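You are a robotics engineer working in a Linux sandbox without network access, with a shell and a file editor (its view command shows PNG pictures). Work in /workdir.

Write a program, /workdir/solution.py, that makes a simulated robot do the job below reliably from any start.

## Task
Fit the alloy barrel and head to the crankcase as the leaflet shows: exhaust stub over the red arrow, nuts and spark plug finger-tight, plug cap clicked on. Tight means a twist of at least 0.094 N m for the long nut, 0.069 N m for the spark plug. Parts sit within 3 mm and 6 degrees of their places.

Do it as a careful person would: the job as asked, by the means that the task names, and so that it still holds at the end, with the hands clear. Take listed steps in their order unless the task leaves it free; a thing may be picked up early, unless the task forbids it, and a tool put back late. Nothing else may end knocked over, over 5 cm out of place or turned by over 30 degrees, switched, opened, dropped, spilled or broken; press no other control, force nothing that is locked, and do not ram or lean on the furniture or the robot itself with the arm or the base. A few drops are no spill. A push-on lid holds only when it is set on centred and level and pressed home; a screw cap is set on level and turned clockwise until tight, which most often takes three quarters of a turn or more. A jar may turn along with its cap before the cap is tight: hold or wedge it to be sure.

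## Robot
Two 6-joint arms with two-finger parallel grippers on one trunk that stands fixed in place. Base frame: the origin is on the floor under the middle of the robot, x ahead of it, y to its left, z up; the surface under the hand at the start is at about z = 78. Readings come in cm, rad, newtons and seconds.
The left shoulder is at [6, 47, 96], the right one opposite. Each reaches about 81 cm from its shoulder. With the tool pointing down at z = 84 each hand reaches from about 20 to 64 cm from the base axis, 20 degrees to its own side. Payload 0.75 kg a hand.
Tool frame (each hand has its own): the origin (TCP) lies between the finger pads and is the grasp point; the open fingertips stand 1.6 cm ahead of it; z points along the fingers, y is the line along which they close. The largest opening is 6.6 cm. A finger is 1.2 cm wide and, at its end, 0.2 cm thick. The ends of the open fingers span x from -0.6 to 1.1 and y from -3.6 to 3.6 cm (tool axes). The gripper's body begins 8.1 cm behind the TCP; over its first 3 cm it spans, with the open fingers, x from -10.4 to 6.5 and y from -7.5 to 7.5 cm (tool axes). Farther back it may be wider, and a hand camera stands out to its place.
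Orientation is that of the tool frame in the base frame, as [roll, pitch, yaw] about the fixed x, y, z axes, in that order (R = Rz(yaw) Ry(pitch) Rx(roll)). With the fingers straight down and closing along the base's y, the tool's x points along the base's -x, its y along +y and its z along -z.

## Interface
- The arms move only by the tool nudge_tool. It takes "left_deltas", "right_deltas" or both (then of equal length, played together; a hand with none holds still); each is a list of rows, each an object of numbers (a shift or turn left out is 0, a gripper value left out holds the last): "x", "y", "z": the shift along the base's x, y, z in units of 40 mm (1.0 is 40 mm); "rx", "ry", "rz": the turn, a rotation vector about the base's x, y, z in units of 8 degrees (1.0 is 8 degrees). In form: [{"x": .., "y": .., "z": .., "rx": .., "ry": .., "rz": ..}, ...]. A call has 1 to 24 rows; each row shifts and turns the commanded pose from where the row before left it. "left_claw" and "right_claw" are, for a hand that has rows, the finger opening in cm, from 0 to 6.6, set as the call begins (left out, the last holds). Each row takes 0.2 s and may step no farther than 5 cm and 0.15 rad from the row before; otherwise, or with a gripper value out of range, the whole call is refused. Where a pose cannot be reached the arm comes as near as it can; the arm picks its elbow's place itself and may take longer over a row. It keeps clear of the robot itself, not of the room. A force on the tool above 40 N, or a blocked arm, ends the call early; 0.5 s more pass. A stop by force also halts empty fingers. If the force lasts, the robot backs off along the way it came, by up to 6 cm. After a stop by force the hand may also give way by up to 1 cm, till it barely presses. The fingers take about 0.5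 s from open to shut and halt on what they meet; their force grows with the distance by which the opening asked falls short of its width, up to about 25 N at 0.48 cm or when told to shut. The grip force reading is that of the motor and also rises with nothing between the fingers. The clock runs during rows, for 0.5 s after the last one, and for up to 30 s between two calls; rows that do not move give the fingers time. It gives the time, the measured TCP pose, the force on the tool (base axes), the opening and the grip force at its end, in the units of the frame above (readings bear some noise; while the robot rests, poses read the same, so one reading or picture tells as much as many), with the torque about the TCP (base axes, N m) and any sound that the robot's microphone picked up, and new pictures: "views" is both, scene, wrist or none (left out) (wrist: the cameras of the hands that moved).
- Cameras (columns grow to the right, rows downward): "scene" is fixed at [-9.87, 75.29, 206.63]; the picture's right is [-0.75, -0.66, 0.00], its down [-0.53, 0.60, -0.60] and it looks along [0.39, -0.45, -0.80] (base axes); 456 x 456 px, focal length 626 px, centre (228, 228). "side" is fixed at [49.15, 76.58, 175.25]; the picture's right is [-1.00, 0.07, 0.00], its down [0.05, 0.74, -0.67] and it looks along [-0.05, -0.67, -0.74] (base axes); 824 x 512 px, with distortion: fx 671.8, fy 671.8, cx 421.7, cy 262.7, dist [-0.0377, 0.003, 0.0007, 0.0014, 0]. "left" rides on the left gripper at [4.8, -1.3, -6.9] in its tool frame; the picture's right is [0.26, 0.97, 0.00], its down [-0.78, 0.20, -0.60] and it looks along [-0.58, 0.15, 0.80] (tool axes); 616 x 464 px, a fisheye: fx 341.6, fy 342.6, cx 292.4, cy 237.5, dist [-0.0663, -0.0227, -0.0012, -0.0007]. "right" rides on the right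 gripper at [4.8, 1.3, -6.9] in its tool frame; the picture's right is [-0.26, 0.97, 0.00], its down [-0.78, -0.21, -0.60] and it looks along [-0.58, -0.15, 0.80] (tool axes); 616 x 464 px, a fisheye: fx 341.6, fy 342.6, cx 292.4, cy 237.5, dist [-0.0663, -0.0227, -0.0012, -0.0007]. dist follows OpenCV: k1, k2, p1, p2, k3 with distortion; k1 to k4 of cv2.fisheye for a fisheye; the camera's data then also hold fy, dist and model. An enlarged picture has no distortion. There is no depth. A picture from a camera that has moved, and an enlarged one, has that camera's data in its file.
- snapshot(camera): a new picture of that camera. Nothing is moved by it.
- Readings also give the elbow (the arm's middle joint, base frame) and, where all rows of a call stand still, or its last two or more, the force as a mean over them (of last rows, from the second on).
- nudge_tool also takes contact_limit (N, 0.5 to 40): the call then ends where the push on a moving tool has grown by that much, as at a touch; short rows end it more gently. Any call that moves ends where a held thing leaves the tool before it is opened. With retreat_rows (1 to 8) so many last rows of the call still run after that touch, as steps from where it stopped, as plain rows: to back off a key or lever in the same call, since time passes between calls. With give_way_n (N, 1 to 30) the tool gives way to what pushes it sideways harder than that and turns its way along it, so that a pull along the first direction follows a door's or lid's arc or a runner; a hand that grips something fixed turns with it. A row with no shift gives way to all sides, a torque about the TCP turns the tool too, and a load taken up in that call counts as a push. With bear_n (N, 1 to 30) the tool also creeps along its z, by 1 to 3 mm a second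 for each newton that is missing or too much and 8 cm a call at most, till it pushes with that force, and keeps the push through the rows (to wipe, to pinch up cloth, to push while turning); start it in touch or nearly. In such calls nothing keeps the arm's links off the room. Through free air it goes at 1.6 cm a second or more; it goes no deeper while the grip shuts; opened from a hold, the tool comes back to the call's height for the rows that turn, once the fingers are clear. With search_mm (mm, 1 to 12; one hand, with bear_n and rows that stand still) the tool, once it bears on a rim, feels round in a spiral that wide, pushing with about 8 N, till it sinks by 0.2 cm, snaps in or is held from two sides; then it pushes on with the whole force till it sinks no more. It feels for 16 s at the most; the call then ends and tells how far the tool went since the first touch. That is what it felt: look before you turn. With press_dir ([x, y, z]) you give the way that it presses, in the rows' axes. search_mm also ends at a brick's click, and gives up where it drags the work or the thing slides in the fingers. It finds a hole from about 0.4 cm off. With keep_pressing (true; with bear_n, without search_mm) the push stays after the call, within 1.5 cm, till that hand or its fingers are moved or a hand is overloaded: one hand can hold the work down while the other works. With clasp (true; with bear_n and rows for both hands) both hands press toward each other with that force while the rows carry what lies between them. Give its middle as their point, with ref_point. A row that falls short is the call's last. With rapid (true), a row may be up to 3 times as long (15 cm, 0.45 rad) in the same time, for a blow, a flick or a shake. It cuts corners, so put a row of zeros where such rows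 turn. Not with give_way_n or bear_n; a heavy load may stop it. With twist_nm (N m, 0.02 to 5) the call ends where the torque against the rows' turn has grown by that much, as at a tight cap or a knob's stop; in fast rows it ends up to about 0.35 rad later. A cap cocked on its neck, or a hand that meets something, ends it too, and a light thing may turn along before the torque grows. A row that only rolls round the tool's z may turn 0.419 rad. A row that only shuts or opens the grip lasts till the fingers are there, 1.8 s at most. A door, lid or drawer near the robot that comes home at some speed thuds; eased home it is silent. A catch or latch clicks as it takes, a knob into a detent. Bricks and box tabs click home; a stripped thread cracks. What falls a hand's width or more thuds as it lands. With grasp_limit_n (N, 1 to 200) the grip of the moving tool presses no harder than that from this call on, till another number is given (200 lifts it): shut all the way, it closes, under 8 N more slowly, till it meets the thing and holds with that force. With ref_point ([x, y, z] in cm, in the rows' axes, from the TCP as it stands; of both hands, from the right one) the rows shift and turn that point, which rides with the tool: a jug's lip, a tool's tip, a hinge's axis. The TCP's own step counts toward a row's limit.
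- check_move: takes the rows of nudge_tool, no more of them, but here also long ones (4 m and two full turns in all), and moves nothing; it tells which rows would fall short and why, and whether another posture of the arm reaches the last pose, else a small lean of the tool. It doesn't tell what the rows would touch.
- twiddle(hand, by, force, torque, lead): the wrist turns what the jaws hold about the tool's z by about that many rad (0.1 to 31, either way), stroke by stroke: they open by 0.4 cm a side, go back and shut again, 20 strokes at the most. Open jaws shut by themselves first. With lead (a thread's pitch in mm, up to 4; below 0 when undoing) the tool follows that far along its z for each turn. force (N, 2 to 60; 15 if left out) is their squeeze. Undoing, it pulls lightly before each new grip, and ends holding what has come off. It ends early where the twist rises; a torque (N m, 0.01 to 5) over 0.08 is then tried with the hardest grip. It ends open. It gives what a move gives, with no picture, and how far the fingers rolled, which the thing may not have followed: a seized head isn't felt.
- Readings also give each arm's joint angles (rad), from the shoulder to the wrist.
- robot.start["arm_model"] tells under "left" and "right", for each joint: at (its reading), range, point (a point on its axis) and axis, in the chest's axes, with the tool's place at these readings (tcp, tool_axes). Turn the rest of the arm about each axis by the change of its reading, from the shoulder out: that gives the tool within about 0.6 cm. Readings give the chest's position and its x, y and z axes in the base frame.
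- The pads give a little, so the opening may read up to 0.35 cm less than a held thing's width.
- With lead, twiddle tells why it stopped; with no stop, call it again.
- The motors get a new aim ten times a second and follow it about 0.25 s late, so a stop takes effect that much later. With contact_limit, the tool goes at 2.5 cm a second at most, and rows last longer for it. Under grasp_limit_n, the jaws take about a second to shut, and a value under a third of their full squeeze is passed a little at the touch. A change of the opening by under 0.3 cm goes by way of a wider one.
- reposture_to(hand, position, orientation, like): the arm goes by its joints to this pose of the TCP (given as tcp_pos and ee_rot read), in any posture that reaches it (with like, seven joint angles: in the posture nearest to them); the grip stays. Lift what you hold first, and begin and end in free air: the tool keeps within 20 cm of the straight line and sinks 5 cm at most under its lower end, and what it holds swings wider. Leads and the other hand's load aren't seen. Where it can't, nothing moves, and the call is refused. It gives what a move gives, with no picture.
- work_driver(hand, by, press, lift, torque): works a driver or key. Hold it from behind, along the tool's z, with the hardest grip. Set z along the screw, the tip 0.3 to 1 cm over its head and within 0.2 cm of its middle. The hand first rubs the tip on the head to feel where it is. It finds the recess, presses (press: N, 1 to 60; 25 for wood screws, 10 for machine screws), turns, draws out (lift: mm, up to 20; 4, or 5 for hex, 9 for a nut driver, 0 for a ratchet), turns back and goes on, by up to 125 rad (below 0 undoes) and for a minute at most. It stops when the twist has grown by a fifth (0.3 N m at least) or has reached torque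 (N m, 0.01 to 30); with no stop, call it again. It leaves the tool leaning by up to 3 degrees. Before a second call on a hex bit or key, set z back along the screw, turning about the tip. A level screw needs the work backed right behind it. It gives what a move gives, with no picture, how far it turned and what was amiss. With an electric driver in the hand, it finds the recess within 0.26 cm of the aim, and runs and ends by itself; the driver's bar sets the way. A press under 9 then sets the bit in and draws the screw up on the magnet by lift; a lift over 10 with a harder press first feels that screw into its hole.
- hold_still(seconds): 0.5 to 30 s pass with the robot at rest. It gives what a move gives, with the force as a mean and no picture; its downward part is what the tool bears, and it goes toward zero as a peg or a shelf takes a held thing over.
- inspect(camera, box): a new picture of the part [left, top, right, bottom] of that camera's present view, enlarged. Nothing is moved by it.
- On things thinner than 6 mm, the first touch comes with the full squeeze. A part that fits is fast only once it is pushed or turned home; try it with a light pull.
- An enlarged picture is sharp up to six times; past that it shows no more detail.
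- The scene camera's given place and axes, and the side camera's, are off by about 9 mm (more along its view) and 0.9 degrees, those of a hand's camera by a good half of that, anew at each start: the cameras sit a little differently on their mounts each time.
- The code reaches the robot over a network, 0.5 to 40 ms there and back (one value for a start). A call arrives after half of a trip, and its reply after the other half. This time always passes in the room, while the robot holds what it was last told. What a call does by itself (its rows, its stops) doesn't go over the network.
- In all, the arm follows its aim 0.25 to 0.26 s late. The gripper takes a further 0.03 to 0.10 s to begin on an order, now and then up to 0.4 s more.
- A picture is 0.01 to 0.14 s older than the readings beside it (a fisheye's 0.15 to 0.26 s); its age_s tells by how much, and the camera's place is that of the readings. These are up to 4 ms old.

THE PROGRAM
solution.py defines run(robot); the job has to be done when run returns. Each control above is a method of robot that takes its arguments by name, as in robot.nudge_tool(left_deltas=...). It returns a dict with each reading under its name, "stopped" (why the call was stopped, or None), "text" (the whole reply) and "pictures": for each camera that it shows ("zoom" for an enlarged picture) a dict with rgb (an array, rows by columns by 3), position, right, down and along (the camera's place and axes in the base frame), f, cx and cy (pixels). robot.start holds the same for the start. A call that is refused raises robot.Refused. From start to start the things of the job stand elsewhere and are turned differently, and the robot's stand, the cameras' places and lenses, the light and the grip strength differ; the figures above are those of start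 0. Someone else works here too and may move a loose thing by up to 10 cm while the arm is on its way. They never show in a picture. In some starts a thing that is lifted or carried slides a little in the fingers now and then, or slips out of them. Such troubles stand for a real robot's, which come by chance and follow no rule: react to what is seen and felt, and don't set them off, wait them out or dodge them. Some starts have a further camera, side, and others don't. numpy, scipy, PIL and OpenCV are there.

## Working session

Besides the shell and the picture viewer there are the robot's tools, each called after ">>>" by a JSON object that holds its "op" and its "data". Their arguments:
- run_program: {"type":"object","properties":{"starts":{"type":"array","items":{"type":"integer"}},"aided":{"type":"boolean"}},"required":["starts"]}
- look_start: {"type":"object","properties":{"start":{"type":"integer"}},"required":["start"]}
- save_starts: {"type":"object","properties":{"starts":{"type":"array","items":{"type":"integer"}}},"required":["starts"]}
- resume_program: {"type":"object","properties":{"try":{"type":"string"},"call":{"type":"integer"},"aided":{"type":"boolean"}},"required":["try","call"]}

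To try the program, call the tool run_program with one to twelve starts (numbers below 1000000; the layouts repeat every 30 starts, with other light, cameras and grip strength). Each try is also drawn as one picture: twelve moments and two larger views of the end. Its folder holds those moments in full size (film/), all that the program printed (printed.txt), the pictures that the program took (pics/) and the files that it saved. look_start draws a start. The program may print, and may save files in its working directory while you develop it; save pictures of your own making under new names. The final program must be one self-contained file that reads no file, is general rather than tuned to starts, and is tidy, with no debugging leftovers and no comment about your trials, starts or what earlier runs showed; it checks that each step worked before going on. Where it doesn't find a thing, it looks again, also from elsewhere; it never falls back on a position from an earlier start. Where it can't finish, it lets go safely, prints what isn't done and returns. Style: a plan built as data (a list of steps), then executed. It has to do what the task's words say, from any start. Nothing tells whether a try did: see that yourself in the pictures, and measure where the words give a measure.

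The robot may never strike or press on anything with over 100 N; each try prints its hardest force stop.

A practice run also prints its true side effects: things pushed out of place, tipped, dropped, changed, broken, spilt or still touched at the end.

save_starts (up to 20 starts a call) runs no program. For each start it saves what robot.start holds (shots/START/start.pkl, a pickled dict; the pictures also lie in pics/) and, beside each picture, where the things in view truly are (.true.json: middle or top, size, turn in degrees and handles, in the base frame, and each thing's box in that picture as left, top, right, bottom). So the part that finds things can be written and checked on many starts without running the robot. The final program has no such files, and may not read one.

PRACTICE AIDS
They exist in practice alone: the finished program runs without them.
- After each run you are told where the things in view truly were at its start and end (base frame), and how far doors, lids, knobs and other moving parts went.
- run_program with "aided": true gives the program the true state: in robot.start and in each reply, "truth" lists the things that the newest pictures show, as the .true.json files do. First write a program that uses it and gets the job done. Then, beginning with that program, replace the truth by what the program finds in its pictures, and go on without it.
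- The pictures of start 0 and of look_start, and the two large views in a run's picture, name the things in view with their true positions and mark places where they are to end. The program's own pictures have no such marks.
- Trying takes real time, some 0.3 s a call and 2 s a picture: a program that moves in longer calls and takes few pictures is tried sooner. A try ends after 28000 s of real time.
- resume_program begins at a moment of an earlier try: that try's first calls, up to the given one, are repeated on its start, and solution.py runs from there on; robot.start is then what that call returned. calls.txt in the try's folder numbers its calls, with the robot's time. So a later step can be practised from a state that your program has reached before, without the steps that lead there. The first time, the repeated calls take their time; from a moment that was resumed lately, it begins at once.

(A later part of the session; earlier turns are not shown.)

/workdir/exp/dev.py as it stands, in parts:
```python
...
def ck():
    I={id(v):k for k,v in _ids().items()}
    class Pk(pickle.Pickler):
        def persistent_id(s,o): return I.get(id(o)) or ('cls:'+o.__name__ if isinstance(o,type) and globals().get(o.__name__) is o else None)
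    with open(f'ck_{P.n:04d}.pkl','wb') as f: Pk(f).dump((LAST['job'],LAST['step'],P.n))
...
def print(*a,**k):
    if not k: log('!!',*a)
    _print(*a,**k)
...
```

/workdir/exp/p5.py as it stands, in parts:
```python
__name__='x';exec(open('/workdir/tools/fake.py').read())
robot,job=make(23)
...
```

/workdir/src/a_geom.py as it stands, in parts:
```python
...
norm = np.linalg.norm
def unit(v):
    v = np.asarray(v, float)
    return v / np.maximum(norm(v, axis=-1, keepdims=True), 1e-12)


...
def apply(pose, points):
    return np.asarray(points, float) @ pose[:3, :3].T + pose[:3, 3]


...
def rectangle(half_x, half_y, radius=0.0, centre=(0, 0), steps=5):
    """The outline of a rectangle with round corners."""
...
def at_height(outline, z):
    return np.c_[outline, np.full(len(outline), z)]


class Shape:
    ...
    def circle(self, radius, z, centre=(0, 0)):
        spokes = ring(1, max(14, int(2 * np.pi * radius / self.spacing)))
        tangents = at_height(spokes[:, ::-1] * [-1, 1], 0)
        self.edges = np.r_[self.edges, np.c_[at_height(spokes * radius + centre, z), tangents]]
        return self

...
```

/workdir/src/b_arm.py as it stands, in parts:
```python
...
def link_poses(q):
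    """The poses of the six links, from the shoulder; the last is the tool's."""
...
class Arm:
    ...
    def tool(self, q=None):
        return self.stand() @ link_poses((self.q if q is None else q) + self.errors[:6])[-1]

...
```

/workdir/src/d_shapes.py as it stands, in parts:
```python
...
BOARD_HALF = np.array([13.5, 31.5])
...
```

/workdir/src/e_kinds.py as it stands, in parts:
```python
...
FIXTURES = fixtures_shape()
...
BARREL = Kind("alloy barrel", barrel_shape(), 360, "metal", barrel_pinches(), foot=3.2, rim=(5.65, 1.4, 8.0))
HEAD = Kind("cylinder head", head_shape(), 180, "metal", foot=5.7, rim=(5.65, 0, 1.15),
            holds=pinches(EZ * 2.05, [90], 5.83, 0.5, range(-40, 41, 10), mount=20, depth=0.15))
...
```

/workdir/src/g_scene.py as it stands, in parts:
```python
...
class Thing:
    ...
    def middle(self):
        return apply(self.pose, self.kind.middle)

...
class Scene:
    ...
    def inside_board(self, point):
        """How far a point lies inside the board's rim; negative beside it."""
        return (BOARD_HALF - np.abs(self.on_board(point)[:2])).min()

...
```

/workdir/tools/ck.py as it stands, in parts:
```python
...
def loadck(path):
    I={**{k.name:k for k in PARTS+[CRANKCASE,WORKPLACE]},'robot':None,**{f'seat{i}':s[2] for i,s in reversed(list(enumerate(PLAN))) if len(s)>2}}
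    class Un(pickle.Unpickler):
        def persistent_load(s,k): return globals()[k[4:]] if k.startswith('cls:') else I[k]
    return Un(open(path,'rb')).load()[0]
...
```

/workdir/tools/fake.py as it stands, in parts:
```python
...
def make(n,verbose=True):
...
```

```bash
cd /workdir && ls runs | tail -16; cat exp/r7.py; cat runs/035*/log.txt | cut -c1-220 | tail -40; cat runs/036*/log.txt | cut -c1-220 | tail -50
```

```text
030_start152
031_start152
032_start152
033_start152
034_start300
034_start301
034_start305
034_start306
034_start307
034_start309
034_start315
034_start318
034_start322
034_start327
035_start327
036_start327
def run(robot):
    job,step=begin(robot);a=job.right
    np.set_printoptions(precision=3)
    R=lambda:norm((apply(a.tool()@a.grip,BARREL.middle)-a.shoulder)[:2]).round(1)
    JL=lambda:(joints_for(a.aim)-a.q)[:5] if joints_for(a.aim) is not None else None
    try:
        a.follow([a.q+[0,0,-.2,0,.2,0]],5.);log(a.q,a.force,R(),JL())
        a.follow([a.q+[-.25,0,0,0,0,0]],8.)
        for k in range(13):
            a.follow([a.q+[0,0,0,0,.3 if k==0 else .05,0]],5.)
            s=a.q.copy();aim=a.aim.copy()
            try: a.send([s+np.array([0,-.07,0,0,0,0])*(k+1)/6 for k in range(6)]);r='ok'
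            except Setback as e: r=str(e)[26:44]
            log('T',s[1:3],'r',R(),r,(a.q-s)[1:3],a.force,JL())
            if r=='ok': a.command([blend(a.aim,aim,p) for p in np.linspace(0,1,6)])
            if k%4==0: job.sight.measure_grip(a)
    except Exception: log(traceback.format_exc())
    end()
[229 308s]   nudge_tool {} stops so far: 10, the hardest at 40 N
[230 309s]   nudge_tool {} stops so far: 10, the hardest at 40 N
[230 309s] T [-0.1, 0, 0] 3 ok [-0.101  0.002 -0.012] [ 1.2 -0.2 -9.6] [0.05, 0.1, -0.01]
[231 310s]   nudge_tool {} stops so far: 10, the hardest at 40 N
[232 311s]   nudge_tool {} stops so far: 10, the hardest at 40 N
[233 313s]   nudge_tool {} stops so far: 10, the hardest at 40 N
[234 316s]   nudge_tool {} stops so far: 11, the hardest at 40 N|stopped in row 12 (right hand): the force on the tool passed its limit at 40 N (the readings are from after the stop); the commanded pose is now the measur
[234 316s] T [-0.1, -0.1, 0] 12  stopped in row 12 [-0.097  0.001 -0.045] [ 2.1  0.9 -3. ] [0.07, 0.26, 0.03]
[235 317s]   nudge_tool {} stops so far: 11, the hardest at 40 N
[236 318s]   nudge_tool {} stops so far: 11, the hardest at 40 N
[237 321s]   nudge_tool {} stops so far: 11, the hardest at 40 N
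[238 323s]   nudge_tool {} stops so far: 12, the hardest at 40 N|stopped in row 6 (right hand): the force on the tool passed its limit at 40 N (the readings are from after the stop); the commanded pose is now the measure
[238 323s] T [-0.1, -0.1, 0] 6  stopped in row 6  [-0.096  0.001 -0.017] [-2.  -0.5 -4.5] [0.04, 0.24, 0.03]
[239 324s]   nudge_tool {} stops so far: 12, the hardest at 40 N
[240 325s]   nudge_tool {} stops so far: 12, the hardest at 40 N
[241 327s]   nudge_tool {} stops so far: 12, the hardest at 40 N
[242 328s]   nudge_tool {} stops so far: 12, the hardest at 40 N
[242 328s] T [-0.1, -0.1, 0] 3 ok [-0.104  0.002 -0.018] [ 32.1   7.4 -10.3] [0.06, 0.1, -0.04]
[243 329s]   nudge_tool {} stops so far: 12, the hardest at 40 N
[244 330s]   nudge_tool {} stops so far: 13, the hardest at 40 N|stopped in row 2 (right hand): the force on the tool passed its limit at 40 N (the readings are from after the stop); the commanded pose is now the measure
[244 330s] back stopped
[245 331s]   nudge_tool {} stops so far: 13, the hardest at 40 N
[246 332s]   nudge_tool {} stops so far: 13, the hardest at 40 N
[247 334s]   nudge_tool {} stops so far: 13, the hardest at 40 N
[248 337s]   nudge_tool {} stops so far: 14, the hardest at 40 N|stopped in row 11 (right hand): the force on the tool passed its limit at 40 N (the readings are from after the stop); the commanded pose is now the measur
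[248 337s] T [-0.1, -0.1, 0.1] 12  stopped in row 11 [-0.079  0.     0.082] [-3.1  0.1 -5.6] [0.06, 0.15, -0.01]
[249 338s]   nudge_tool {} stops so far: 14, the hardest at 40 N
[250 340s]   nudge_tool {} stops so far: 14, the hardest at 40 N
[251 342s]   nudge_tool {} stops so far: 14, the hardest at 40 N
[252 343s]   nudge_tool {} stops so far: 15, the hardest at 40 N|stopped in row 6 (right hand): the force on the tool passed its limit at 40 N (the readings are from after the stop); the commanded pose is now the measure
[252 343s] T [-0.1, -0.1, 0.1] 6  stopped in row 6  [-0.076 -0.     0.084] [-5.6 -1.6 -5. ] [0.03, 0.15, -0.01]
[253 344s]   nudge_tool {} stops so far: 15, the hardest at 40 N
[254 346s]   nudge_tool {} stops so far: 15, the hardest at 40 N
[255 348s]   nudge_tool {} stops so far: 15, the hardest at 40 N
[256 349s]   nudge_tool {} stops so far: 16, the hardest at 40 N|stopped in row 3 (right hand): the force on the tool passed its limit at 40 N (the readings are from after the stop); the commanded pose is now the measure
[256 349s] T [-0.1, -0.1, 0.1] 3  stopped in row 3  [-0.077  0.003  0.081] [-11.3  -3.1  -5.6] [0.1, 0.08, 0.0]
[257 350s]   nudge_tool {} stops so far: 16, the hardest at 40 N
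[258 352s]   nudge_tool {} stops so far: 16, the hardest at 40 N
[259 355s]   nudge_tool {} stops so far: 16, the hardest at 40 N
[259 355s] cpu 2
[175 233s]   nudge_tool {} stops so far: 1, the hardest at 40 N
[175 233s] T [0.878 0.477] r 55.0 ok [-0.011 -0.033] [ 3.9 -0.1 -8.3] [-0.005 -0.079  0.085 -0.016 -0.042]
[176 235s]   nudge_tool {} stops so far: 1, the hardest at 40 N
[177 236s]   nudge_tool {} stops so far: 1, the hardest at 40 N
[178 237s]   nudge_tool {} stops so far: 1, the hardest at 40 N
[178 237s] T [0.893 0.449] r 53.7 ok [-0.045  0.022] [ 3.4  0.  -7.2] [-0.005 -0.06   0.058 -0.017 -0.029]
[179 239s]   nudge_tool {} stops so far: 1, the hardest at 40 N
[180 240s]   nudge_tool {} stops so far: 1, the hardest at 40 N
[181 241s]   nudge_tool {} stops so far: 1, the hardest at 40 N
[181 241s] T [0.876 0.48 ] r 52.5 ok [-0.019 -0.026] [10.4  0.2 -6.2] [-0.005 -0.07   0.079 -0.02  -0.04 ]
[182 243s]   nudge_tool {} stops so far: 1, the hardest at 40 N
[183 244s]   nudge_tool {} stops so far: 1, the hardest at 40 N
[184 244s]    grip r alloy barrel m0.94 n177  d [0.015 0.018 0.041] [-0.   0.2  0. ] [ 58.122 -40.398  93.107] y-113.1 t25.6 | true [57.3, -39.5, 93.4] y-112.0 t26 z[86.2, 100.6] w3.6
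[185 245s]   nudge_tool {} stops so far: 1, the hardest at 40 N
[186 246s]   nudge_tool {} stops so far: 1, the hardest at 40 N
[186 246s] T [0.884 0.463] r 51.4 ok [-0.03  -0.006] [10.8  0.6 -5.6] [-0.005 -0.069  0.081 -0.024 -0.04 ]
[187 248s]   nudge_tool {} stops so far: 1, the hardest at 40 N
[188 249s]   nudge_tool {} stops so far: 1, the hardest at 40 N
[189 250s]   nudge_tool {} stops so far: 1, the hardest at 40 N
[189 250s] T [0.877 0.482] r 50.2 ok [-0.015 -0.046] [ 1.9 -0.6 -7.7] [-0.005 -0.076  0.099 -0.026 -0.05 ]
[190 252s]   nudge_tool {} stops so far: 1, the hardest at 40 N
[191 253s]   nudge_tool {} stops so far: 1, the hardest at 40 N
[192 254s]   nudge_tool {} right hand out of reach, approached as far as the arm can: row 4 (row 4: joint 5 at its end (1 is at the shoulder); short by 0.8 cm and 0.0 rad)|stops so far: 1, the hardest at 40 N
[192 254s] T [0.871 0.528] r 48.8 ok [-0.008 -0.016] [ 4.2  0.8 -8.7] [-0.004 -0.073  0.017 -0.022 -0.007]
[193 256s]   nudge_tool {} stops so far: 1, the hardest at 40 N
[194 257s]   nudge_tool {} right hand out of reach, approached as far as the arm can: row 2 (row 2: joint 5 at its end (1 is at the shoulder); short by 0.4 cm and 0.017 rad)|stops so far: 1, the hardest at 40 N
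[195 258s]   nudge_tool {} stops so far: 1, the hardest at 40 N
[195 258s] T [0.867 0.576] r 48.1 ok [-0.036 -0.005] [10.1  0.4 -6.6] [-0.004 -0.032 -0.06  -0.014  0.063]
[196 260s]   nudge_tool {} stops so far: 1, the hardest at 40 N
[197 260s]   nudge_tool {} stops so far: 1, the hardest at 40 N
[198 260s]    grip r alloy barrel m0.87 n165  d [ 0.018 -0.003  0.036] [ 0.1  0.4 -0.1] [ 53.657 -41.127  92.161] y-106.4 t36.2 | true [52.9, -40.4, 92.6] y-106.0 t36 z[84.3, 100.8] w3.6
[199 262s]   nudge_tool {} right hand out of reach, approached as far as the arm can: row 2 (row 2: joint 5 at its end (1 is at the shoulder); short by 0.4 cm and 0.035 rad)|stops so far: 1, the hardest at 40 N
[200 263s]   nudge_tool {} stops so far: 1, the hardest at 40 N
[200 263s] T [0.855 0.614] r 47.4 ok [-0.046 -0.001] [ 7.5  0.1 -6.9] [-0.003 -0.007 -0.109 -0.013  0.114]
[201 265s]   nudge_tool {} stops so far: 1, the hardest at 40 N
[202 266s]   nudge_tool {} right hand out of reach, approached as far as the arm can: row 2 (row 2: joint 5 at its end (1 is at the shoulder); short by 0.4 cm and 0.035 rad)|stops so far: 1, the hardest at 40 N
[203 267s]   nudge_tool {} stops so far: 1, the hardest at 40 N
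[203 267s] T [0.834 0.644] r 46.7 ok [-0.047  0.012] [ 5.7  0.3 -7.4] [-0.002  0.013 -0.146 -0.008  0.163]
[204 269s]   nudge_tool {} stops so far: 1, the hardest at 40 N
[205 270s]   nudge_tool {} right hand out of reach, approached as far as the arm can: row 2 (row 2: joint 5 at its end (1 is at the shoulder); short by 0.5 cm and 0.035 rad)|stops so far: 1, the hardest at 40 N
[206 272s]   nudge_tool {} stops so far: 1, the hardest at 40 N
[206 272s] T [0.815 0.684] r 46.0 ok [-0.048  0.01 ] [ 6.9  0.4 -7.3] [-0.001  0.03  -0.178 -0.006  0.207]
[207 273s]   nudge_tool {} stops so far: 1, the hardest at 40 N
[208 274s]   nudge_tool {} stops so far: 1, the hardest at 40 N
[209 275s]   nudge_tool {} right hand out of reach, approached as far as the arm can: row 1 (row 1: joint 5 at its end (1 is at the shoulder); short by 0.7 cm and 0.0 rad)|stops so far: 1, the hardest at 40 N
[209 275s] T [0.787 0.743] r 45.0 ok [-0.     0.001] [ 8.9  1.3 -4.5] [-0.001  0.004 -0.213 -0.005  0.254]
[210 276s]   nudge_tool {} stops so far: 1, the hardest at 40 N
[211 277s]   nudge_tool {} stops so far: 1, the hardest at 40 N
[212 277s]    grip r alloy barrel m0.91 n172  d [ 0.012 -0.003 -0.006] [0.1 0.  0.1] [ 50.311 -41.63   89.597] y-101.6 t44.6 | true [49.5, -40.9, 90.1] y-101.0 t45 z[81.3, 98.9] w3.6
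[212 277s] cpu 2
```

```bash
cd /workdir && grep -v "nudge_tool" runs/035*/log.txt | cut -c1-200; head -c 1500 runs/035_start327/calls.txt; ls runs/035_start327 | head -30; grep -v nudge_tool runs/034_start327/log.txt | cut -c1-200 | sed -n '/draw the crank/,$p' | head -40
```

```text
[163 215s] resumed right [-0.38 -0.37  0.05 -0.11  0.45 -0.6 ]
[163 215s] resumed left [-1.94  2.75 -8.69  2.14  5.6  -1.74]
[164 217s] [0.321 0.869 0.634 0.271 1.443 2.152] [-12.1  -4.4  -7.6]
[165 220s] T [0, -0.1, 0] 12 ok [-0.     0.002 -0.07 ] [25.5  8.7 -9.4] [0.02, 0.08, 0.0]
[167 222s] back stopped
[171 227s] T [0, -0.1, 0] 6 ok [-0.001 -0.001 -0.03 ] [ 28.2   8.9 -10.8] [0.04, 0.07, -0.04]
[173 228s] back stopped
[177 233s] T [0, -0.1, 0] 3 ok [-0.001 -0.001 -0.02 ] [35.5 11.4 -9.1] [0.0, 0.11, -0.01]
[178 233s] back stopped
[182 240s] T [0, 0, 0.1] 12 ok [ 0.    -0.002  0.115] [14.9  4.2 -5. ] [0.01, 0.37, 0.02]
[186 246s] T [0, 0, 0.1] 6 ok [-0.    -0.002  0.116] [16.9  4.6 -6.4] [-0.02, 0.31, 0.04]
[190 252s] T [0, 0, 0.1] 3 ok [ 0.    -0.001  0.113] [15.5  5.4 -5.8] [0.06, 0.33, 0.03]
[194 259s] T [0, -0.1, 0.1] 12  stopped in row 11 [-0.    -0.002  0.062] [ 0.2 -0.3 -3.6] [0.08, 0.3, 0.05]
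[198 264s] T [0, -0.1, 0.1] 6  stopped in row 6  [ 0.001 -0.     0.084] [-4.9 -1.3 -4.4] [0.09, 0.27, 0.03]
[202 269s] T [0, -0.1, 0.1] 3  stopped in row 3  [ 0.    -0.001  0.054] [-7.5 -2.9 -6.1] [0.05, 0.34, 0.01]
[206 275s] T [0, -0.1, -0.05] 12 ok [-0.003 -0.001 -0.095] [25.1  8.6 -9.8] [0.01, 0.07, -0.06]
[207 276s] back stopped
[211 282s] T [0, -0.1, -0.05] 6 ok [ 0.     0.    -0.105] [27.5  8.1 -8.6] [0.05, 0.07, 0.03]
[212 283s] back stopped
[216 290s] T [0, -0.1, -0.05] 3 ok [ 0.    -0.001 -0.053] [ 33.2  11.4 -10.2] [0.07, 0.08, 0.0]
[218 291s] back stopped
[222 298s] T [-0.1, 0, 0] 12 ok [-0.1    0.002 -0.007] [-0.6  0.1 -7. ] [0.05, 0.11, -0.04]
[226 304s] T [-0.1, 0, 0] 6 ok [-0.099  0.001  0.021] [ 4.5  1.7 -8.9] [0.08, 0.1, -0.04]
[230 309s] T [-0.1, 0, 0] 3 ok [-0.101  0.002 -0.012] [ 1.2 -0.2 -9.6] [0.05, 0.1, -0.01]
[234 316s] T [-0.1, -0.1, 0] 12  stopped in row 12 [-0.097  0.001 -0.045] [ 2.1  0.9 -3. ] [0.07, 0.26, 0.03]
[238 323s] T [-0.1, -0.1, 0] 6  stopped in row 6  [-0.096  0.001 -0.017] [-2.  -0.5 -4.5] [0.04, 0.24, 0.03]
[242 328s] T [-0.1, -0.1, 0] 3 ok [-0.104  0.002 -0.018] [ 32.1   7.4 -10.3] [0.06, 0.1, -0.04]
[244 330s] back stopped
[248 337s] T [-0.1, -0.1, 0.1] 12  stopped in row 11 [-0.079  0.     0.082] [-3.1  0.1 -5.6] [0.06, 0.15, -0.01]
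[252 343s] T [-0.1, -0.1, 0.1] 6  stopped in row 6  [-0.076 -0.     0.084] [-5.6 -1.6 -5. ] [0.03, 0.15, -0.01]
[256 349s] T [-0.1, -0.1, 0.1] 3  stopped in row 3  [-0.077  0.003  0.081] [-11.3  -3.1  -5.6] [0.1, 0.08, 0.0]
[259 355s] cpu 2
1 1.8 s nudge_tool
2 3.5 s nudge_tool
3 5.2 s nudge_tool
4 6.9 s nudge_tool
5 7.6 s nudge_tool
6 7.7 s inspect
7 7.7 s inspect
8 7.9 s inspect
9 9.4 s nudge_tool
10 10.1 s nudge_tool
11 10.1 s inspect
12 11.5 s nudge_tool
13 12.2 s nudge_tool
14 12.2 s inspect
15 17.7 s nudge_tool
16 19.0 s nudge_tool
17 19.7 s nudge_tool
18 19.7 s inspect
19 22.2 s nudge_tool
20 22.9 s nudge_tool
21 22.9 s inspect
22 28.4 s nudge_tool
23 33.5 s nudge_tool
24 34.2 s nudge_tool
25 34.2 s inspect
26 39.7 s nudge_tool
27 40.9 s nudge_tool
28 41.6 s nudge_tool
29 41.6 s inspect
30 47.1 s nudge_tool
31 48.2 s nudge_tool
32 48.9 s nudge_tool
33 48.9 s inspect
34 50.8 s nudge_tool
35 51.5 s nudge_tool
36 51.5 s inspect
37 57.1 s nudge_tool
38 60.1 s nudge_tool
39 60.9 s nudge_tool
40 60.9 s inspect
41 63.4 s nudge_tool
42 64.1 s nudge_tool
43 64.1 s inspect
44 69.5 s nudge_tool
45 70.6 s nudge_tool
46 71.3 s nudge_tool
47 71.3 s inspect
48 75.0 s nudge_tool
49 75.8 s nudge_tool
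50 75.8 s inspect
51 78.2 s nudge_tool
52 79.7 s nudge_tool
53 80.4 s nudge_tool
54 80.4 s inspect
55 80.5 s inspect
56 80.9 s inspect
57 82.8 s nudge_tool
58 83.5 s nudge_tool
59 83.5 s inspect
60 85.0 s nudge_tool
61 85.7 s nudge_tool
62 85.7 s inspect
63 91.2 s nudge_tool
64 92.1 s nudge_tool
65 92.8 s nudge_tool
66 92.8 s inspect
67 95.6 s nudge_tool
68 96.3 s nudge_tool
69 96.3 s inspect
70 100.0 s nudge_tool
71 100.7 s nudge_tool
72 100.7 s inspect
73 106.2 s nudge_tool
74 108.3 s nudge_tool
75 109.0 s nudge_tool
76 109calls.txt
film
film.png
log.txt
printed.txt
solution.py
views.pkl
[143 189s] STEP 2 draw the crankcase within reach cpu 17
[143 189s]  PICK right alloy barrel [ 65.99 -20.75  83.2 ] y-121.7 t0.0 lean 22 use 1 cost 1.7
[148 200s]    refit r alloy barrel m0.99 n213  d [ 0.11  0.04 -0.05] [-0.3 -0.1  0.1] [ 66.11 -20.72  83.15] y-121.6 t0.3 | true [65.1, -19.7, 83.2] y-121.0 t0 z[79.2, 87.2] 
[151 202s]    settle True 2 [ 0.01  0.01 -0.07] [ 0.1 -0.  -0.1]
[157 208s]    sink left -0.23 moved [ 0.03  0.   -1.78] [ 0.2 -0.6  0.1] F [1.6 0.3 1.8]
[158 209s]    closed 3.63 of 3.95
[162 213s]    grip r alloy barrel m0.96 n180  d [-0.39  0.14 -0.36] [-3.9  0.7  6.9] [ 65.64 -21.42  86.94] y-129.9 t1.2 | true [64.7, -20.4, 87.0] y-129.0 t1 z[82.8, 91.1] w3.63
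[163 215s] !! Setback in 'draw the crankcase within reach': the right arm was stopped: stopped in row 7 (right hand): the force on the tool passed its limit at 40 N (the readings are from after the st
[163 215s]  RECOVER
[167 221s] !! Setback in 'draw the crankcase within reach': the right arm was stopped: stopped in row 6 (right hand): the force on the tool passed its limit at 40 N (the readings are from after the st
[167 221s]  RECOVER
[170 225s] !! Setback in 'draw the crankcase within reach': the right arm was stopped: stopped in row 5 (right hand): the force on the tool passed its limit at 40 N (the readings are from after the st
[170 225s]  RECOVER
[173 229s] !! Setback in 'draw the crankcase within reach': the right arm was stopped: stopped in row 7 (right hand): the force on the tool passed its limit at 40 N (the readings are from after the st
[173 229s]  RECOVER
[176 233s] !! Setback in 'draw the crankcase within reach': the right arm was stopped: stopped in row 3 (right hand): the force on the tool passed its limit at 40 N (the readings are from after the st
[176 233s] cpu 20
```

```bash
cd /workdir && cat exp/q1.py; cat exp/q3.py; cat tools/ck.py; cat tools/fake.py; cat tools/fakeall.sh
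```

```text
exec(open('/workdir/tools/ck.py').read())
np.set_printoptions(precision=3)
class Stop(Exception): pass
def plan(job,f):
    out=[]
    def send(s,goals,**k):
        out.append(np.array(goals));raise Stop
    old=Arm.send;Arm.send=send
    try: f(job)
    except Stop: pass
    Arm.send=old;return out[0]
job=loadck('runs/034_start300/ck_0419.pkl');print(job.right.q,job.right.force,job.right.lead())
print(plan(job,lambda j:j.insert(PLAN[4][2]))[:8])
for n in ('0420','0423','0427','0431'):
    j=loadck(f'runs/034_start300/ck_{n}.pkl');print(n,j.right.q,j.right.tool()[:3,3],j.right.force)
for s in (301,305,307,318):
  for p in sorted(glob.glob(f'runs/034_start{s}/ck_*')):
    j=loadck(p)
    if j.right.held and j.right.held.kind is BARREL:
        try: g=plan(j,lambda j:j.insert(PLAN[4][2]));print(p,j.right.q[:3],(g[4]-g[3]),j.right.force,j.right.lead()[:3])
        except Exception as e: print(p,e)
exec(open('/workdir/tools/ck.py').read())
np.set_printoptions(precision=3)
for p in sorted(glob.glob('runs/034_start3[01][1578]/ck_0[3-7]*')):
    j=loadck(p);a=j.right
    if a.held and a.held.kind in (BARREL,HEAD,BASE_GASKET): print(p[14:],a.held.kind.name[-6:],a.q[1:3],'r',norm((apply(a.tool()@a.grip,a.held.kind.middle)-a.shoulder)[:2]).round(1),a.force,joints_for(a.aim)-a.q)
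exec(open('/workdir/tools/env.py').read())
def loadck(path):
    I={**{k.name:k for k in PARTS+[CRANKCASE,WORKPLACE]},'robot':None,**{f'seat{i}':s[2] for i,s in reversed(list(enumerate(PLAN))) if len(s)>2}}
    class Un(pickle.Unpickler):
        def persistent_load(s,k): return globals()[k[4:]] if k.startswith('cls:') else I[k]
    return Un(open(path,'rb')).load()[0]
def records(p):
    f=open(p,'rb')
    while f.peek(1): yield pickle.load(f)
def views(run,**want):
    out=[]
    for z in records(run+'/views.pkl'):
        if all(z.get(k)==v for k,v in want.items()):
            v=View(dict(rgb=cv2.imdecode(z['jpg'],1),f=z['f'],cx=z['cx'],cy=z['cy']),z['pose'],[(fingers(z['w']),z['tool'])] if 'tool' in z else []);v.z=z;out.append(v)
    return out
exec(open('/workdir/tools/env.py').read())
sys.path.insert(0,'/workdir/tools');from lay import things
from scipy.spatial.transform import Rotation as Rot
class Fake:
    def __init__(s,n):
        s.start=pickle.load(open(f'/workdir/shots/{n}/start.pkl','rb'));s.r={k:v for k,v in s.start.items() if k not in('pictures',)};s.r['stopped']=None;s.n=0;s.t=0
    def nudge_tool(s,**k):
        h='left' if 'left_deltas' in k else 'right';a=s.arms[h];T=a.__dict__.setdefault('T',link_poses(a.q)[-1]);s.n+=1
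        for row in k[h+'_deltas']:
            d=np.array([row[x] for x in ROW_KEYS])*ROW_UNITS;assert norm(d[:3])<5 and norm(d[3:])<.15,d;T=moved(T,d);s.t+=.2
        a.T=T;q=joints_for(T);s.t+=.5
        s.r[h+'_joint angles']=np.insert(q*np.where(np.equal(JOINT_AXES,2),-a.outward,1),2,0);s.r[h+'_tcp_pos']=T[:3,3]+a.shoulder;s.r[h+'_ee_rot']=Rot.from_matrix(T[:3,:3]).as_euler('xyz')
        if h+'_claw' in k: s.r[h+'_gripper_width']=k[h+'_claw'] or s.w
        return dict(s.r)
PLAY[:]=0
def truepose(t,kind,B=None):
    c=np.array(t['centre']);yaw=t['yaw']*DEG;tilt=t.get('tilt') or 0
    if tilt>70: return flat(*c[:2],78 if c[2]<79.4 else 79.2,yaw+np.pi/2)@kind.rests[1]
    P=flat(*c[:2],t['foot_top_z'][0],yaw)
    if kind is BARREL: P=P@shift(0,.65,0)
    if tilt: m=apply(P,kind.middle);m[2]=c[2];P=shift(m)@turn(EY*tilt*DEG)@turn(EZ*yaw)@shift(-kind.middle)
    return P
def make(n,verbose=True):
    robot=Fake(n);job=Job(robot);robot.arms={a.side:a for a in job.scene.arms};sc=job.scene
    for t in things(n):
        if 'board' in t['name']: sc.board.pose=flat(*t['centre'][:2],BOARD_TOP,(t['yaw']+90)*DEG)
        th=next((x for x in [sc.engine]+sc.parts if x.kind.name==t['name'] and x.pose is None),None)
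        if th: th.pose=truepose(t,th.kind)
    for a in sc.arms: a.follow([np.r_[a.q[0],sc.home(a)[1:5],a.q[5]]])
    sc.surveyed=True
    return robot,job
Sight.measure=Sight.measure_grip=lambda *a,**k:True
Sight.relocate=lambda s,arm,th,poses,*a:setattr(th,"pose",flat(*poses[0][:2,3],79.2,yaw_of(poses[0]))) or True
Sight.refit=lambda *a,**k:(None,None)
Arm.heard=lambda s,x:s.held is not None or s.reply is not None
Job.locate=Sight.find_arrow=Sight.sight_mark=lambda *a,**k:None
Job.look_at_seat=lambda s,seat:setattr(s.part_for(seat),'pose',s.base_of(seat).pose@seat.pose)
_roll=Arm.roll
def roll(s,a,*b,**k):
    _roll(s,a*(.1 if a>0 else 1),.1,1);return a>0
Arm.roll=roll
LOG=[]
_pick,_rel=Hands.pick,Hands.release
def pick(s,arm,thing,pinch):
    arm.robot.w=pinch.width;T=thing.pose@pinch.pose;LOG.append(f'{arm.side[0].upper()}:{thing.kind.name.split()[-1][:6]}({thing.middle()[0]:.0f},{thing.middle()[1]:.0f})L{180-tilt_of(T)/DEG:.0f}');_pick(s,arm,thing,pinch)
def rel(s,arm):
    th=arm.held;_rel(s,arm);m=th.middle();LOG[-1]+='!' if m[2]>89.5 and th.kind is not CRANKCASE else f'>({m[0]:.0f},{m[1]:.0f})'+('_' if tilt_of(th.pose)>1 else '')
Hands.pick,Hands.release=pick,rel
if __name__=='__main__':
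  for n in map(int,sys.argv[1:]):
    robot,job=make(n);LOG.clear();t0=time.time()
    try:
        for name,f,*a in PLAN[2:]: f(job,*a)
        res='ok'
    except Setback as e:
        res=f'FAIL {name}: {e}'
        if 'free way' in res:
            import traceback;L=[f for f,_ in traceback.walk_tb(e.__traceback__)][-1].f_locals;a=L['arm']
            for q in (a.q,L['goal']): res+=f"\n  {a.tool(q)[:3,3]} q{q} "+str([(t.kind.name,round(c,2)) for t in job.scene.standing() for c in [job.scene.clearance(a,q,load=L['load'],things=[t])] if c<2.5])
    print(n,res,f'cpu {time.time()-t0:.0f} calls {robot.n} t {robot.t:.0f}',' '.join(LOG) if res!='ok' or len(sys.argv)<4 else len(LOG),flush=True)
cd /workdir; export OMP_NUM_THREADS=1 OPENBLAS_NUM_THREADS=1
(python3 tools/fake.py $(seq 0 2 28) > /tmp/f0.txt 2>&1 & python3 tools/fake.py $(seq 1 2 29) > /tmp/f1.txt 2>&1; wait); cat /tmp/f0.txt /tmp/f1.txt | sort -n | sed -E 's/calls [0-9]+ t [0-9]+ //' | cut -c1-700
```

```bash
cd /workdir && export OMP_NUM_THREADS=1 OPENBLAS_NUM_THREADS=1 && cat > exp/q4.py <<'E'
exec(open('/workdir/tools/ck.py').read())
np.set_printoptions(precision=3)
def grav(a):
    q=a.q;P=link_poses(q);u=np.array([np.cos(q[0]),np.sin(q[0]),0])
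    return 9.81*(.798*(.0207*np.cos(q[1])+.2265*np.sin(q[1]))+2.238*P[2][:3,3]@u/100+.502*np.sin(q[1]+q[2])+.107*P[5][:3,2]@u)
for p in sorted(glob.glob('runs/034_start3*/ck_*')):
    j=loadck(p)
    for a in j.scene.arms:
      if a.held and a.held.kind in (BARREL,HEAD):
        r=norm((apply(a.tool()@a.grip,a.held.kind.middle)-a.shoulder)[:2]);W=link_poses(a.q)[3][:3,3];u=unit(W*[1,1,0])
        n=int(p[-8:-4]);L=[l for l in open(p[:-11]+'log.txt') if l.startswith(f'[{n} ')]
        print(p[14:-4],a.side[0],a.held.kind.name[-6:],a.q[1:3],'r %.1f g %.1f tot %.1f'%(r,grav(a),grav(a)+r*.035),a.force,'tau1 %.1f'%((W[2]*(a.force@u)-norm(W[:2])*a.force[2])/100),'STOP' if any('force on the tool' in l for l in L) else '')
E
python3 exp/q4.py
```

```text
300/ck_0419 r barrel [0.91  0.681] r 60.6 g 12.6 tot 14.7 [-8.23  4.35 -7.62] tau1 3.1 
300/ck_0420 r barrel [0.908 0.691] r 56.9 g 12.5 tot 14.5 [ 2.5 -2.  -3.4] tau1 2.3 STOP
300/ck_0423 r barrel [0.901 0.732] r 54.6 g 12.4 tot 14.3 [-11.    4.4  -4. ] tau1 0.9 STOP
300/ck_0427 r barrel [0.909 0.701] r 52.9 g 12.3 tot 14.1 [-9.8  2.9 -6.4] tau1 2.4 STOP
300/ck_0431 r barrel [0.915 0.7  ] r 51.0 g 12.2 tot 14.0 [-8.7  2.5 -6. ] tau1 2.3 STOP
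301/ck_0445 r barrel [0.683 1.143] r 52.1 g 11.2 tot 13.0 [ 1.77 -1.1  -9.87] tau1 5.4 
301/ck_0553 r r head [0.547 1.509] r 46.6 g 9.9 tot 11.6 [ 1.03 -0.09 -7.64] tau1 3.7 
305/ck_0451 r barrel [0.627 1.244] r 52.4 g 10.7 tot 12.6 [ 2.08 -1.17 -9.65] tau1 5.2 
305/ck_0608 r r head [0.467 1.65 ] r 43.6 g 9.2 tot 10.8 [ 0.57 -0.56 -7.58] tau1 3.4 
306/ck_0164 r barrel [0.827 0.915] r 53.8 g 11.9 tot 13.8 [-10.4  -3.6  -3.9] tau1 1.0 STOP
306/ck_0168 r barrel [0.828 0.866] r 53.2 g 11.9 tot 13.8 [-1.  -0.4 -2.9] tau1 1.5 STOP
306/ck_0171 r barrel [0.824 0.871] r 52.9 g 11.9 tot 13.8 [ 2.9  0.7 -4.4] tau1 2.8 STOP
306/ck_0174 r barrel [0.815 0.941] r 52.4 g 11.8 tot 13.6 [-5.7 -4.3 -3.2] tau1 1.0 STOP
307/ck_0215 r barrel [0.676 1.144] r 51.4 g 11.0 tot 12.8 [-5.8 -2.7 -3.2] tau1 0.9 STOP
307/ck_0222 r barrel [0.312 1.084] r 49.4 g 8.9 tot 10.6 [ 6.57  1.92 -5.51] tau1 4.6 
307/ck_0233 r r head [0.327 1.819] r 40.1 g 8.2 tot 9.6 [-1.  -1.2  0. ] tau1 -0.2 
307/ck_0509 r barrel [0.597 1.287] r 49.5 g 10.6 tot 12.3 [ 1.26 -1.06 -9.74] tau1 5.1 
307/ck_0510 r barrel [0.414 1.298] r 49.3 g 9.6 tot 11.3 [-2.3  0.2  1.9] tau1 -1.4 
307/ck_0541 r barrel [0.543 1.382] r 48.3 g 10.2 tot 11.9 [  0.99  -0.77 -10.2 ] tau1 5.1 
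309/ck_0197 r barrel [0.903 0.782] r 64.0 g 12.7 tot 14.9 [-9.  -3.3 -3.4] tau1 0.9 STOP
309/ck_0203 r barrel [0.928 0.554] r 61.6 g 12.7 tot 14.8 [-11.6  -8.2  -8.5] tau1 2.6 STOP
309/ck_0206 r barrel [0.927 0.671] r 60.0 g 12.6 tot 14.7 [-11.5  -7.1  -3.3] tau1 0.2 STOP
309/ck_0210 r barrel [0.952 0.6  ] r 58.2 g 12.6 tot 14.7 [-1.4 -1.  -4.2] tau1 2.2 STOP
315/ck_0434 r barrel [0.89  0.712] r 60.7 g 12.4 tot 14.5 [-0.84  0.51 -8.14] tau1 4.5 
315/ck_0435 r barrel [0.89  0.691] r 58.9 g 12.3 tot 14.3 [-1.9  0.3 -3.9] tau1 2.0 STOP
315/ck_0438 r barrel [0.892 0.768] r 56.8 g 12.2 tot 14.2 [-11.4   3.1  -4.8] tau1 1.4 STOP
315/ck_0442 r barrel [0.861 0.801] r 54.7 g 12.0 tot 13.9 [-10.8   2.8  -3.2] tau1 0.4 STOP
315/ck_0446 r barrel [0.851 0.792] r 53.4 g 11.9 tot 13.8 [-13.2   2.   -4.2] tau1 0.6 STOP
318/ck_0449 r barrel [0.618 1.265] r 49.8 g 10.7 tot 12.4 [ 1.26 -0.44 -9.87] tau1 5.2 
318/ck_0501 r barrel [0.38  1.009] r 46.7 g 9.3 tot 10.9 [ -8.16  -6.78 -10.57] tau1 1.6 
318/ck_0567 r barrel [0.354 1.091] r 46.9 g 9.2 tot 10.8 [ -7.69  -6.01 -10.11] tau1 1.7 
318/ck_0612 r barrel [0.374 1.028] r 46.6 g 9.3 tot 10.9 [ -8.2   -6.28 -10.35] tau1 1.6 
318/ck_0732 r r head [0.423 1.732] r 42.3 g 8.9 tot 10.3 [ 0.26 -0.04 -7.66] tau1 3.3 
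322/ck_0245 r barrel [0.815 0.723] r 52.4 g 11.8 tot 13.6 [-9.9 -0.3 -8.4] tau1 3.0 STOP
322/ck_0250 r barrel [0.855 0.578] r 51.4 g 11.8 tot 13.6 [-10.8  -2.1  -6.8] tau1 1.7 STOP
322/ck_0253 r barrel [0.828 0.622] r 52.0 g 11.8 tot 13.6 [-10.   -3.   -7.3] tau1 2.0 STOP
322/ck_0256 r barrel [0.802 0.667] r 51.2 g 11.6 tot 13.4 [-10.3  -2.9  -7.1] tau1 1.8 STOP
327/ck_0163 r barrel [0.854 0.742] r 64.5 g 12.4 tot 14.7 [ 2.4  0.5 -3.8] tau1 2.5 STOP
327/ck_0167 r barrel [0.852 0.682] r 62.5 g 12.3 tot 14.5 [ 2.9  0.3 -2.7] tau1 2.0 STOP
327/ck_0170 r barrel [0.851 0.691] r 61.0 g 12.2 tot 14.3 [ 3.4  0.7 -2.6] tau1 2.0 STOP
327/ck_0173 r barrel [0.848 0.595] r 59.4 g 12.1 tot 14.2 [ 1.4  0.8 -2.8] tau1 1.9 STOP
```

```bash
cd /workdir && export OMP_NUM_THREADS=1 OPENBLAS_NUM_THREADS=1 && cat > exp/q5.py <<'E'
import sys;sys.argv=sys.argv[:1]
exec(open('/workdir/tools/fake.py').read())
tiles=[]
for n in range(30):
    robot,job=make(n);sc=job.scene;R=lambda t,a=job.right:norm((t.middle()-a.shoulder)[:2])
    b,h=sc.parts[2:4]
    print(n,'eng',sc.engine.middle()[:2].round(),'r%.0f'%R(sc.engine),'| barrel',b.middle().round(),'r%.0f l%.0f'%(R(b),R(b,job.left)),'in %.0f'%sc.inside_board(b.middle()),'| head',h.middle().round(),'r%.0f l%.0f'%(R(h),R(h,job.left)),'in %.0f'%sc.inside_board(h.middle()))
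    img=np.full((210,330,3),255,np.uint8);px=lambda p:np.round(np.c_[(38-p[:,1])*4,(78-p[:,0])*4]).astype(np.int32)
    cv2.fillConvexPoly(img,px(apply(sc.board.pose,at_height(rectangle(*BOARD_HALF),0))),(190,220,240))
    for s in FIXTURES.solids: cv2.fillConvexPoly(img,cv2.convexHull(px(apply(sc.board.pose,s))),(170,170,170))
    for t,c in zip([sc.engine]+sc.parts,[(200,100,0),(0,160,0),(0,100,220),(60,60,60),(160,90,160)]+[(0,150,170)]*4+[(0,0,0),(0,0,255)]):
        for s in t.kind.shape.solids: cv2.fillConvexPoly(img,cv2.convexHull(px(apply(t.pose,s))),c)
    for r in (47,55): cv2.circle(img,tuple(map(int,px(job.right.shoulder[None])[0])),r*4,(0,0,200),1)
    cv2.putText(img,str(n),(5,200),0,.7,(0,0,0),2);tiles.append(img)
cv2.imwrite('/tmp/lay.png',np.vstack([np.hstack(tiles[i:i+5]) for i in range(0,30,5)]))
E
python3 exp/q5.py; grep -h -A3 "PICK right alloy\|RELEASE alloy\|RELEASE cylinder" runs/034_start30[157]/log.txt | grep "RELEASE" | cut -c1-150; grep -h "sink left" runs/034_start307/log.txt | cut -c1-120 | head -30
```

```text
0 eng [ 59. -11.] r64 | barrel [ 59. -28.  83.] r56 l91 in 9 | head [ 42. -37.  81.] r38 l92 in 2
1 eng [56. -4.] r66 | barrel [ 55. -21.  83.] r56 l84 in 7 | head [ 40. -30.  81.] r38 l85 in 2
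2 eng [ 56. -11.] r62 | barrel [ 56. -27.  83.] r54 l90 in 1 | head [ 32. -23.  81.] r36 l74 in 2
3 eng [54.  4.] r70 | barrel [ 60. -19.  83.] r61 l85 in 2 | head [ 39. -24.  81.] r41 l78 in 4
4 eng [56.  0.] r69 | barrel [ 58. -20.  83.] r58 l85 in 5 | head [ 42. -16.  81.] r47 l72 in 6
5 eng [ 49. -11.] r56 | barrel [ 61. -31.  83.] r57 l95 in -3 | head [ 36. -29.  81.] r35 l82 in 6
6 eng [59. -7.] r67 | barrel [ 58. -26.  83.] r56 l90 in 3 | head [ 38. -17.  81.] r44 l71 in 4
7 eng [49. -6.] r59 | barrel [ 60. -30.  82.] r57 l94 in -3 | head [ 37. -21.  81.] r40 l75 in 6
8 eng [54.  4.] r70 | barrel [ 60. -23.  83.] r59 l88 in 3 | head [ 39. -18.  81.] r44 l73 in 4
9 eng [52.  3.] r68 | barrel [ 65. -18.  83.] r66 l88 in -3 | head [ 39. -23.  81.] r41 l77 in 3
10 eng [ 54. -11.] r60 | barrel [ 61. -28.  83.] r58 l93 in 2 | head [ 42. -39.  81.] r37 l93 in 3
11 eng [49. -8.] r58 | barrel [ 57. -28.  83.] r54 l90 in 0 | head [ 36. -37.  81.] r32 l90 in 2
12 eng [ 54. -11.] r60 | barrel [ 61. -34.  83.] r56 l98 in 2 | head [ 44. -37.  81.] r40 l92 in 6
13 eng [54.  4.] r70 | barrel [ 59. -16.  83.] r61 l82 in 4 | head [ 41. -25.  81.] r41 l80 in 2
14 eng [62. -6.] r69 | barrel [ 62. -27.  83.] r60 l93 in 0 | head [ 44. -28.  81.] r43 l84 in 5
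15 eng [ 57. -10.] r63 | barrel [ 62. -39.  83.] r56 l103 in 3 | head [ 44. -40.  81.] r39 l95 in 2
16 eng [54.  1.] r68 | barrel [ 56. -26.  83.] r54 l89 in 4 | head [ 41. -19.  81.] r45 l74 in 6
17 eng [49. -6.] r59 | barrel [ 53. -25.  83.] r51 l86 in 5 | head [ 34. -33.  81.] r32 l85 in 4
18 eng [49. -6.] r59 | barrel [ 51. -22.  83.] r52 l83 in 6 | head [ 34. -22.  81.] r37 l75 in 4
19 eng [54. -1.] r66 | barrel [ 58. -30.  83.] r55 l93 in 3 | head [ 38. -22.  81.] r40 l76 in 2
20 eng [54. -1.] r67 | barrel [ 61. -29.  83.] r58 l94 in 1 | head [ 42. -21.  81.] r44 l77 in 6
21 eng [54.  4.] r70 | barrel [ 61. -15.  83.] r64 l83 in 1 | head [ 40. -24.  81.] r41 l79 in 3
22 eng [ 48. -16.] r53 | barrel [ 59. -34.  83.] r55 l97 in -2 | head [ 36. -38.  81.] r32 l90 in 5
23 eng [54.  4.] r70 | barrel [ 60. -24.  83.] r59 l89 in 2 | head [ 42. -16.  81.] r47 l72 in 6
24 eng [ 60. -21.] r59 | barrel [ 57. -39.  83.] r51 l100 in 1 | head [ 38. -34.  81.] r35 l87 in 8
25 eng [ 59. -11.] r64 | barrel [ 62. -36.  83.] r57 l100 in 6 | head [ 43. -29.  81.] r41 l84 in 2
26 eng [64. -3.] r72 | barrel [ 56. -26.  83.] r54 l88 in 3 | head [ 38. -26.  81.] r38 l80 in 3
27 eng [59. -1.] r70 | barrel [ 66. -20.  83.] r65 l90 in 2 | head [ 47. -21.  81.] r48 l79 in 6
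28 eng [ 54. -16.] r57 | barrel [ 58. -36.  83.] r54 l98 in 4 | head [ 42. -43.  81.] r36 l97 in 4
29 eng [49. -6.] r59 | barrel [ 55. -28.  83.] r53 l89 in 2 | head [ 35. -34.  81.] r32 l86 in 3
[170 255s]  RELEASE alloy barrel [ 55.76 -64.23  81.72] y-29.9 t0.1 w 3.66 F [ 1.1 -0.2 -2. ]
[195 281s]  RELEASE cylinder head [ 52.99 -47.18  79.33] y90.2 t0.3 w 5.87 F [ 1.6  0.1 -1.4]
[480 621s]  RELEASE alloy barrel [ 44.76 -22.63  92.99] y-8.5 t1.7 w 3.66 F [ 4.9  2.9 -0.4]
[570 718s]  RELEASE cylinder head [ 44.71 -22.71  98.51] y171.7 t0.5 w 5.87 F [10.7  5.4 -0.6]
[191 284s]  RELEASE alloy barrel [ 51.3  -74.39  81.91] y-74.6 t1.1 w 3.63 F [0.4 0.5 0.8]
[216 316s]  RELEASE cylinder head [ 48.45 -58.42  79.44] y75.2 t0.3 w 5.88 F [ 0.6 -0.1  4. ]
[492 645s]  RELEASE alloy barrel [ 46.18 -27.79  93.  ] y-30.2 t1.4 w 3.67 F [ 2.6  1.1 -1.6]
[635 806s]  RELEASE cylinder head [ 46.2  -27.88  98.48] y149.9 t0.5 w 5.85 F [4.4 2.4 1.1]
[280 371s]  RELEASE alloy barrel [ 51.06 -68.76  81.95] y60.2 t0.5 w 3.67 F [0.8 0.  3. ]
[306 403s]  RELEASE cylinder head [ 47.92 -51.8   79.47] y74.8 t0.1 w 5.87 F [-1.2  0.4  6.6]
[564 746s]  RELEASE alloy barrel [ 45.28 -22.28  93.07] y-41.3 t1.3 w 3.66 F [ 1.7  3.1 -1.8]
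[206 277s]    sink left -0.1 moved [ 0.06  0.04 -2.71] [ 0.1 -1.  -0. ] F [ 0.7 -0.1  2.4]
[231 307s]    sink left -0.09 moved [ 0.07  0.06 -1.82] [0.1 0.  0. ] F [0.6 1.2 3.5]
[267 355s]    sink left 0.04 moved [ 0.11  0.09 -2.06] [ 0.3 -0.6 -0. ] F [ 1.8 -0.2  3. ]
[280 371s]    sink left 0.09 moved [ 0.08 -0.1  -1.21] [-0.  -0.   0.3] F [0.8 0.  3. ]
[294 389s]    sink left -0.13 moved [-0.03 -0.07 -1.72] [-0.2  0.3  0. ] F [0.8 0.3 1.3]
[306 403s]    sink left 0.17 moved [ 0.06 -0.06 -1.09] [-0.2 -0.2 -0.3] F [-1.2  0.4  6.6]
[319 420s]    sink left -0.11 moved [ 0.04  0.04 -2.12] [ 0.1 -0.1 -0.1] F [2.5 1.5 2.5]
[330 432s]    sink left 0.02 moved [ 0.02  0.05 -0.89] [-0.1 -0.   0.1] F [-1.1 -0.2  4.1]
[344 451s]    sink left -0.03 moved [-0.01 -0.04 -1.5 ] [ 0.1 -0.  -0.1] F [ 0.  -0.4  2.2]
[359 471s]    sink left -0.06 moved [ 0.12 -0.04 -0.86] [ 0.2 -0.8 -0.1] F [-1.6  0.2  3.8]
[379 496s]    sink left -0.06 moved [-0.17 -0.18 -8.57] [ 0.2 -0.4 -0.2] F [0.4 0.8 2.4]
[409 533s]    sink left 0.03 moved [-0.13 -0.05 -8.7 ] [-0.2  0.1 -0.1] F [0.7 0.6 3.3]
[460 631s]    sink left -0.11 moved [-0.07 -0.14 -1.01] [-0.2  0.  -0.2] F [-0.3 -0.4  2.6]
[486 656s]    sink left -0.06 moved [ 0.06  0.07 -1.55] [ 0.4 -0.7  0. ] F [3.1 1.6 3. ]
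[490 660s]    sink left -0.07 moved [-0.05  0.01 -2.51] [-0.1  0.  -0.2] F [0.5 0.2 3.4]
[505 679s]    sink left 0.03 moved [ 0.06  0.11 -2.07] [-0.  -0.8  0.6] F [ 1.4 -0.4  2.2]
[535 715s]    sink left -0.06 moved [ 0.02  0.03 -2.39] [-0.1  0.  -0. ] F [ 2.4 -1.3  2.2]
[553 734s]    sink left -0.12 moved [ 0.06 -0.08 -1.46] [-0.1  0.2  0. ] F [10.3  7.1 -2.3]
[564 746s]    sink left 0.01 moved [-0.3  -0.12 -8.07] [ 1.1 -1.2  0.5] F [ 1.7  3.1 -1.8]
[577 767s]    sink left 0.0 moved [-0.    0.02 -1.21] [-0. -0.  0.] F [ 0.6 -1.2  2.2]
```

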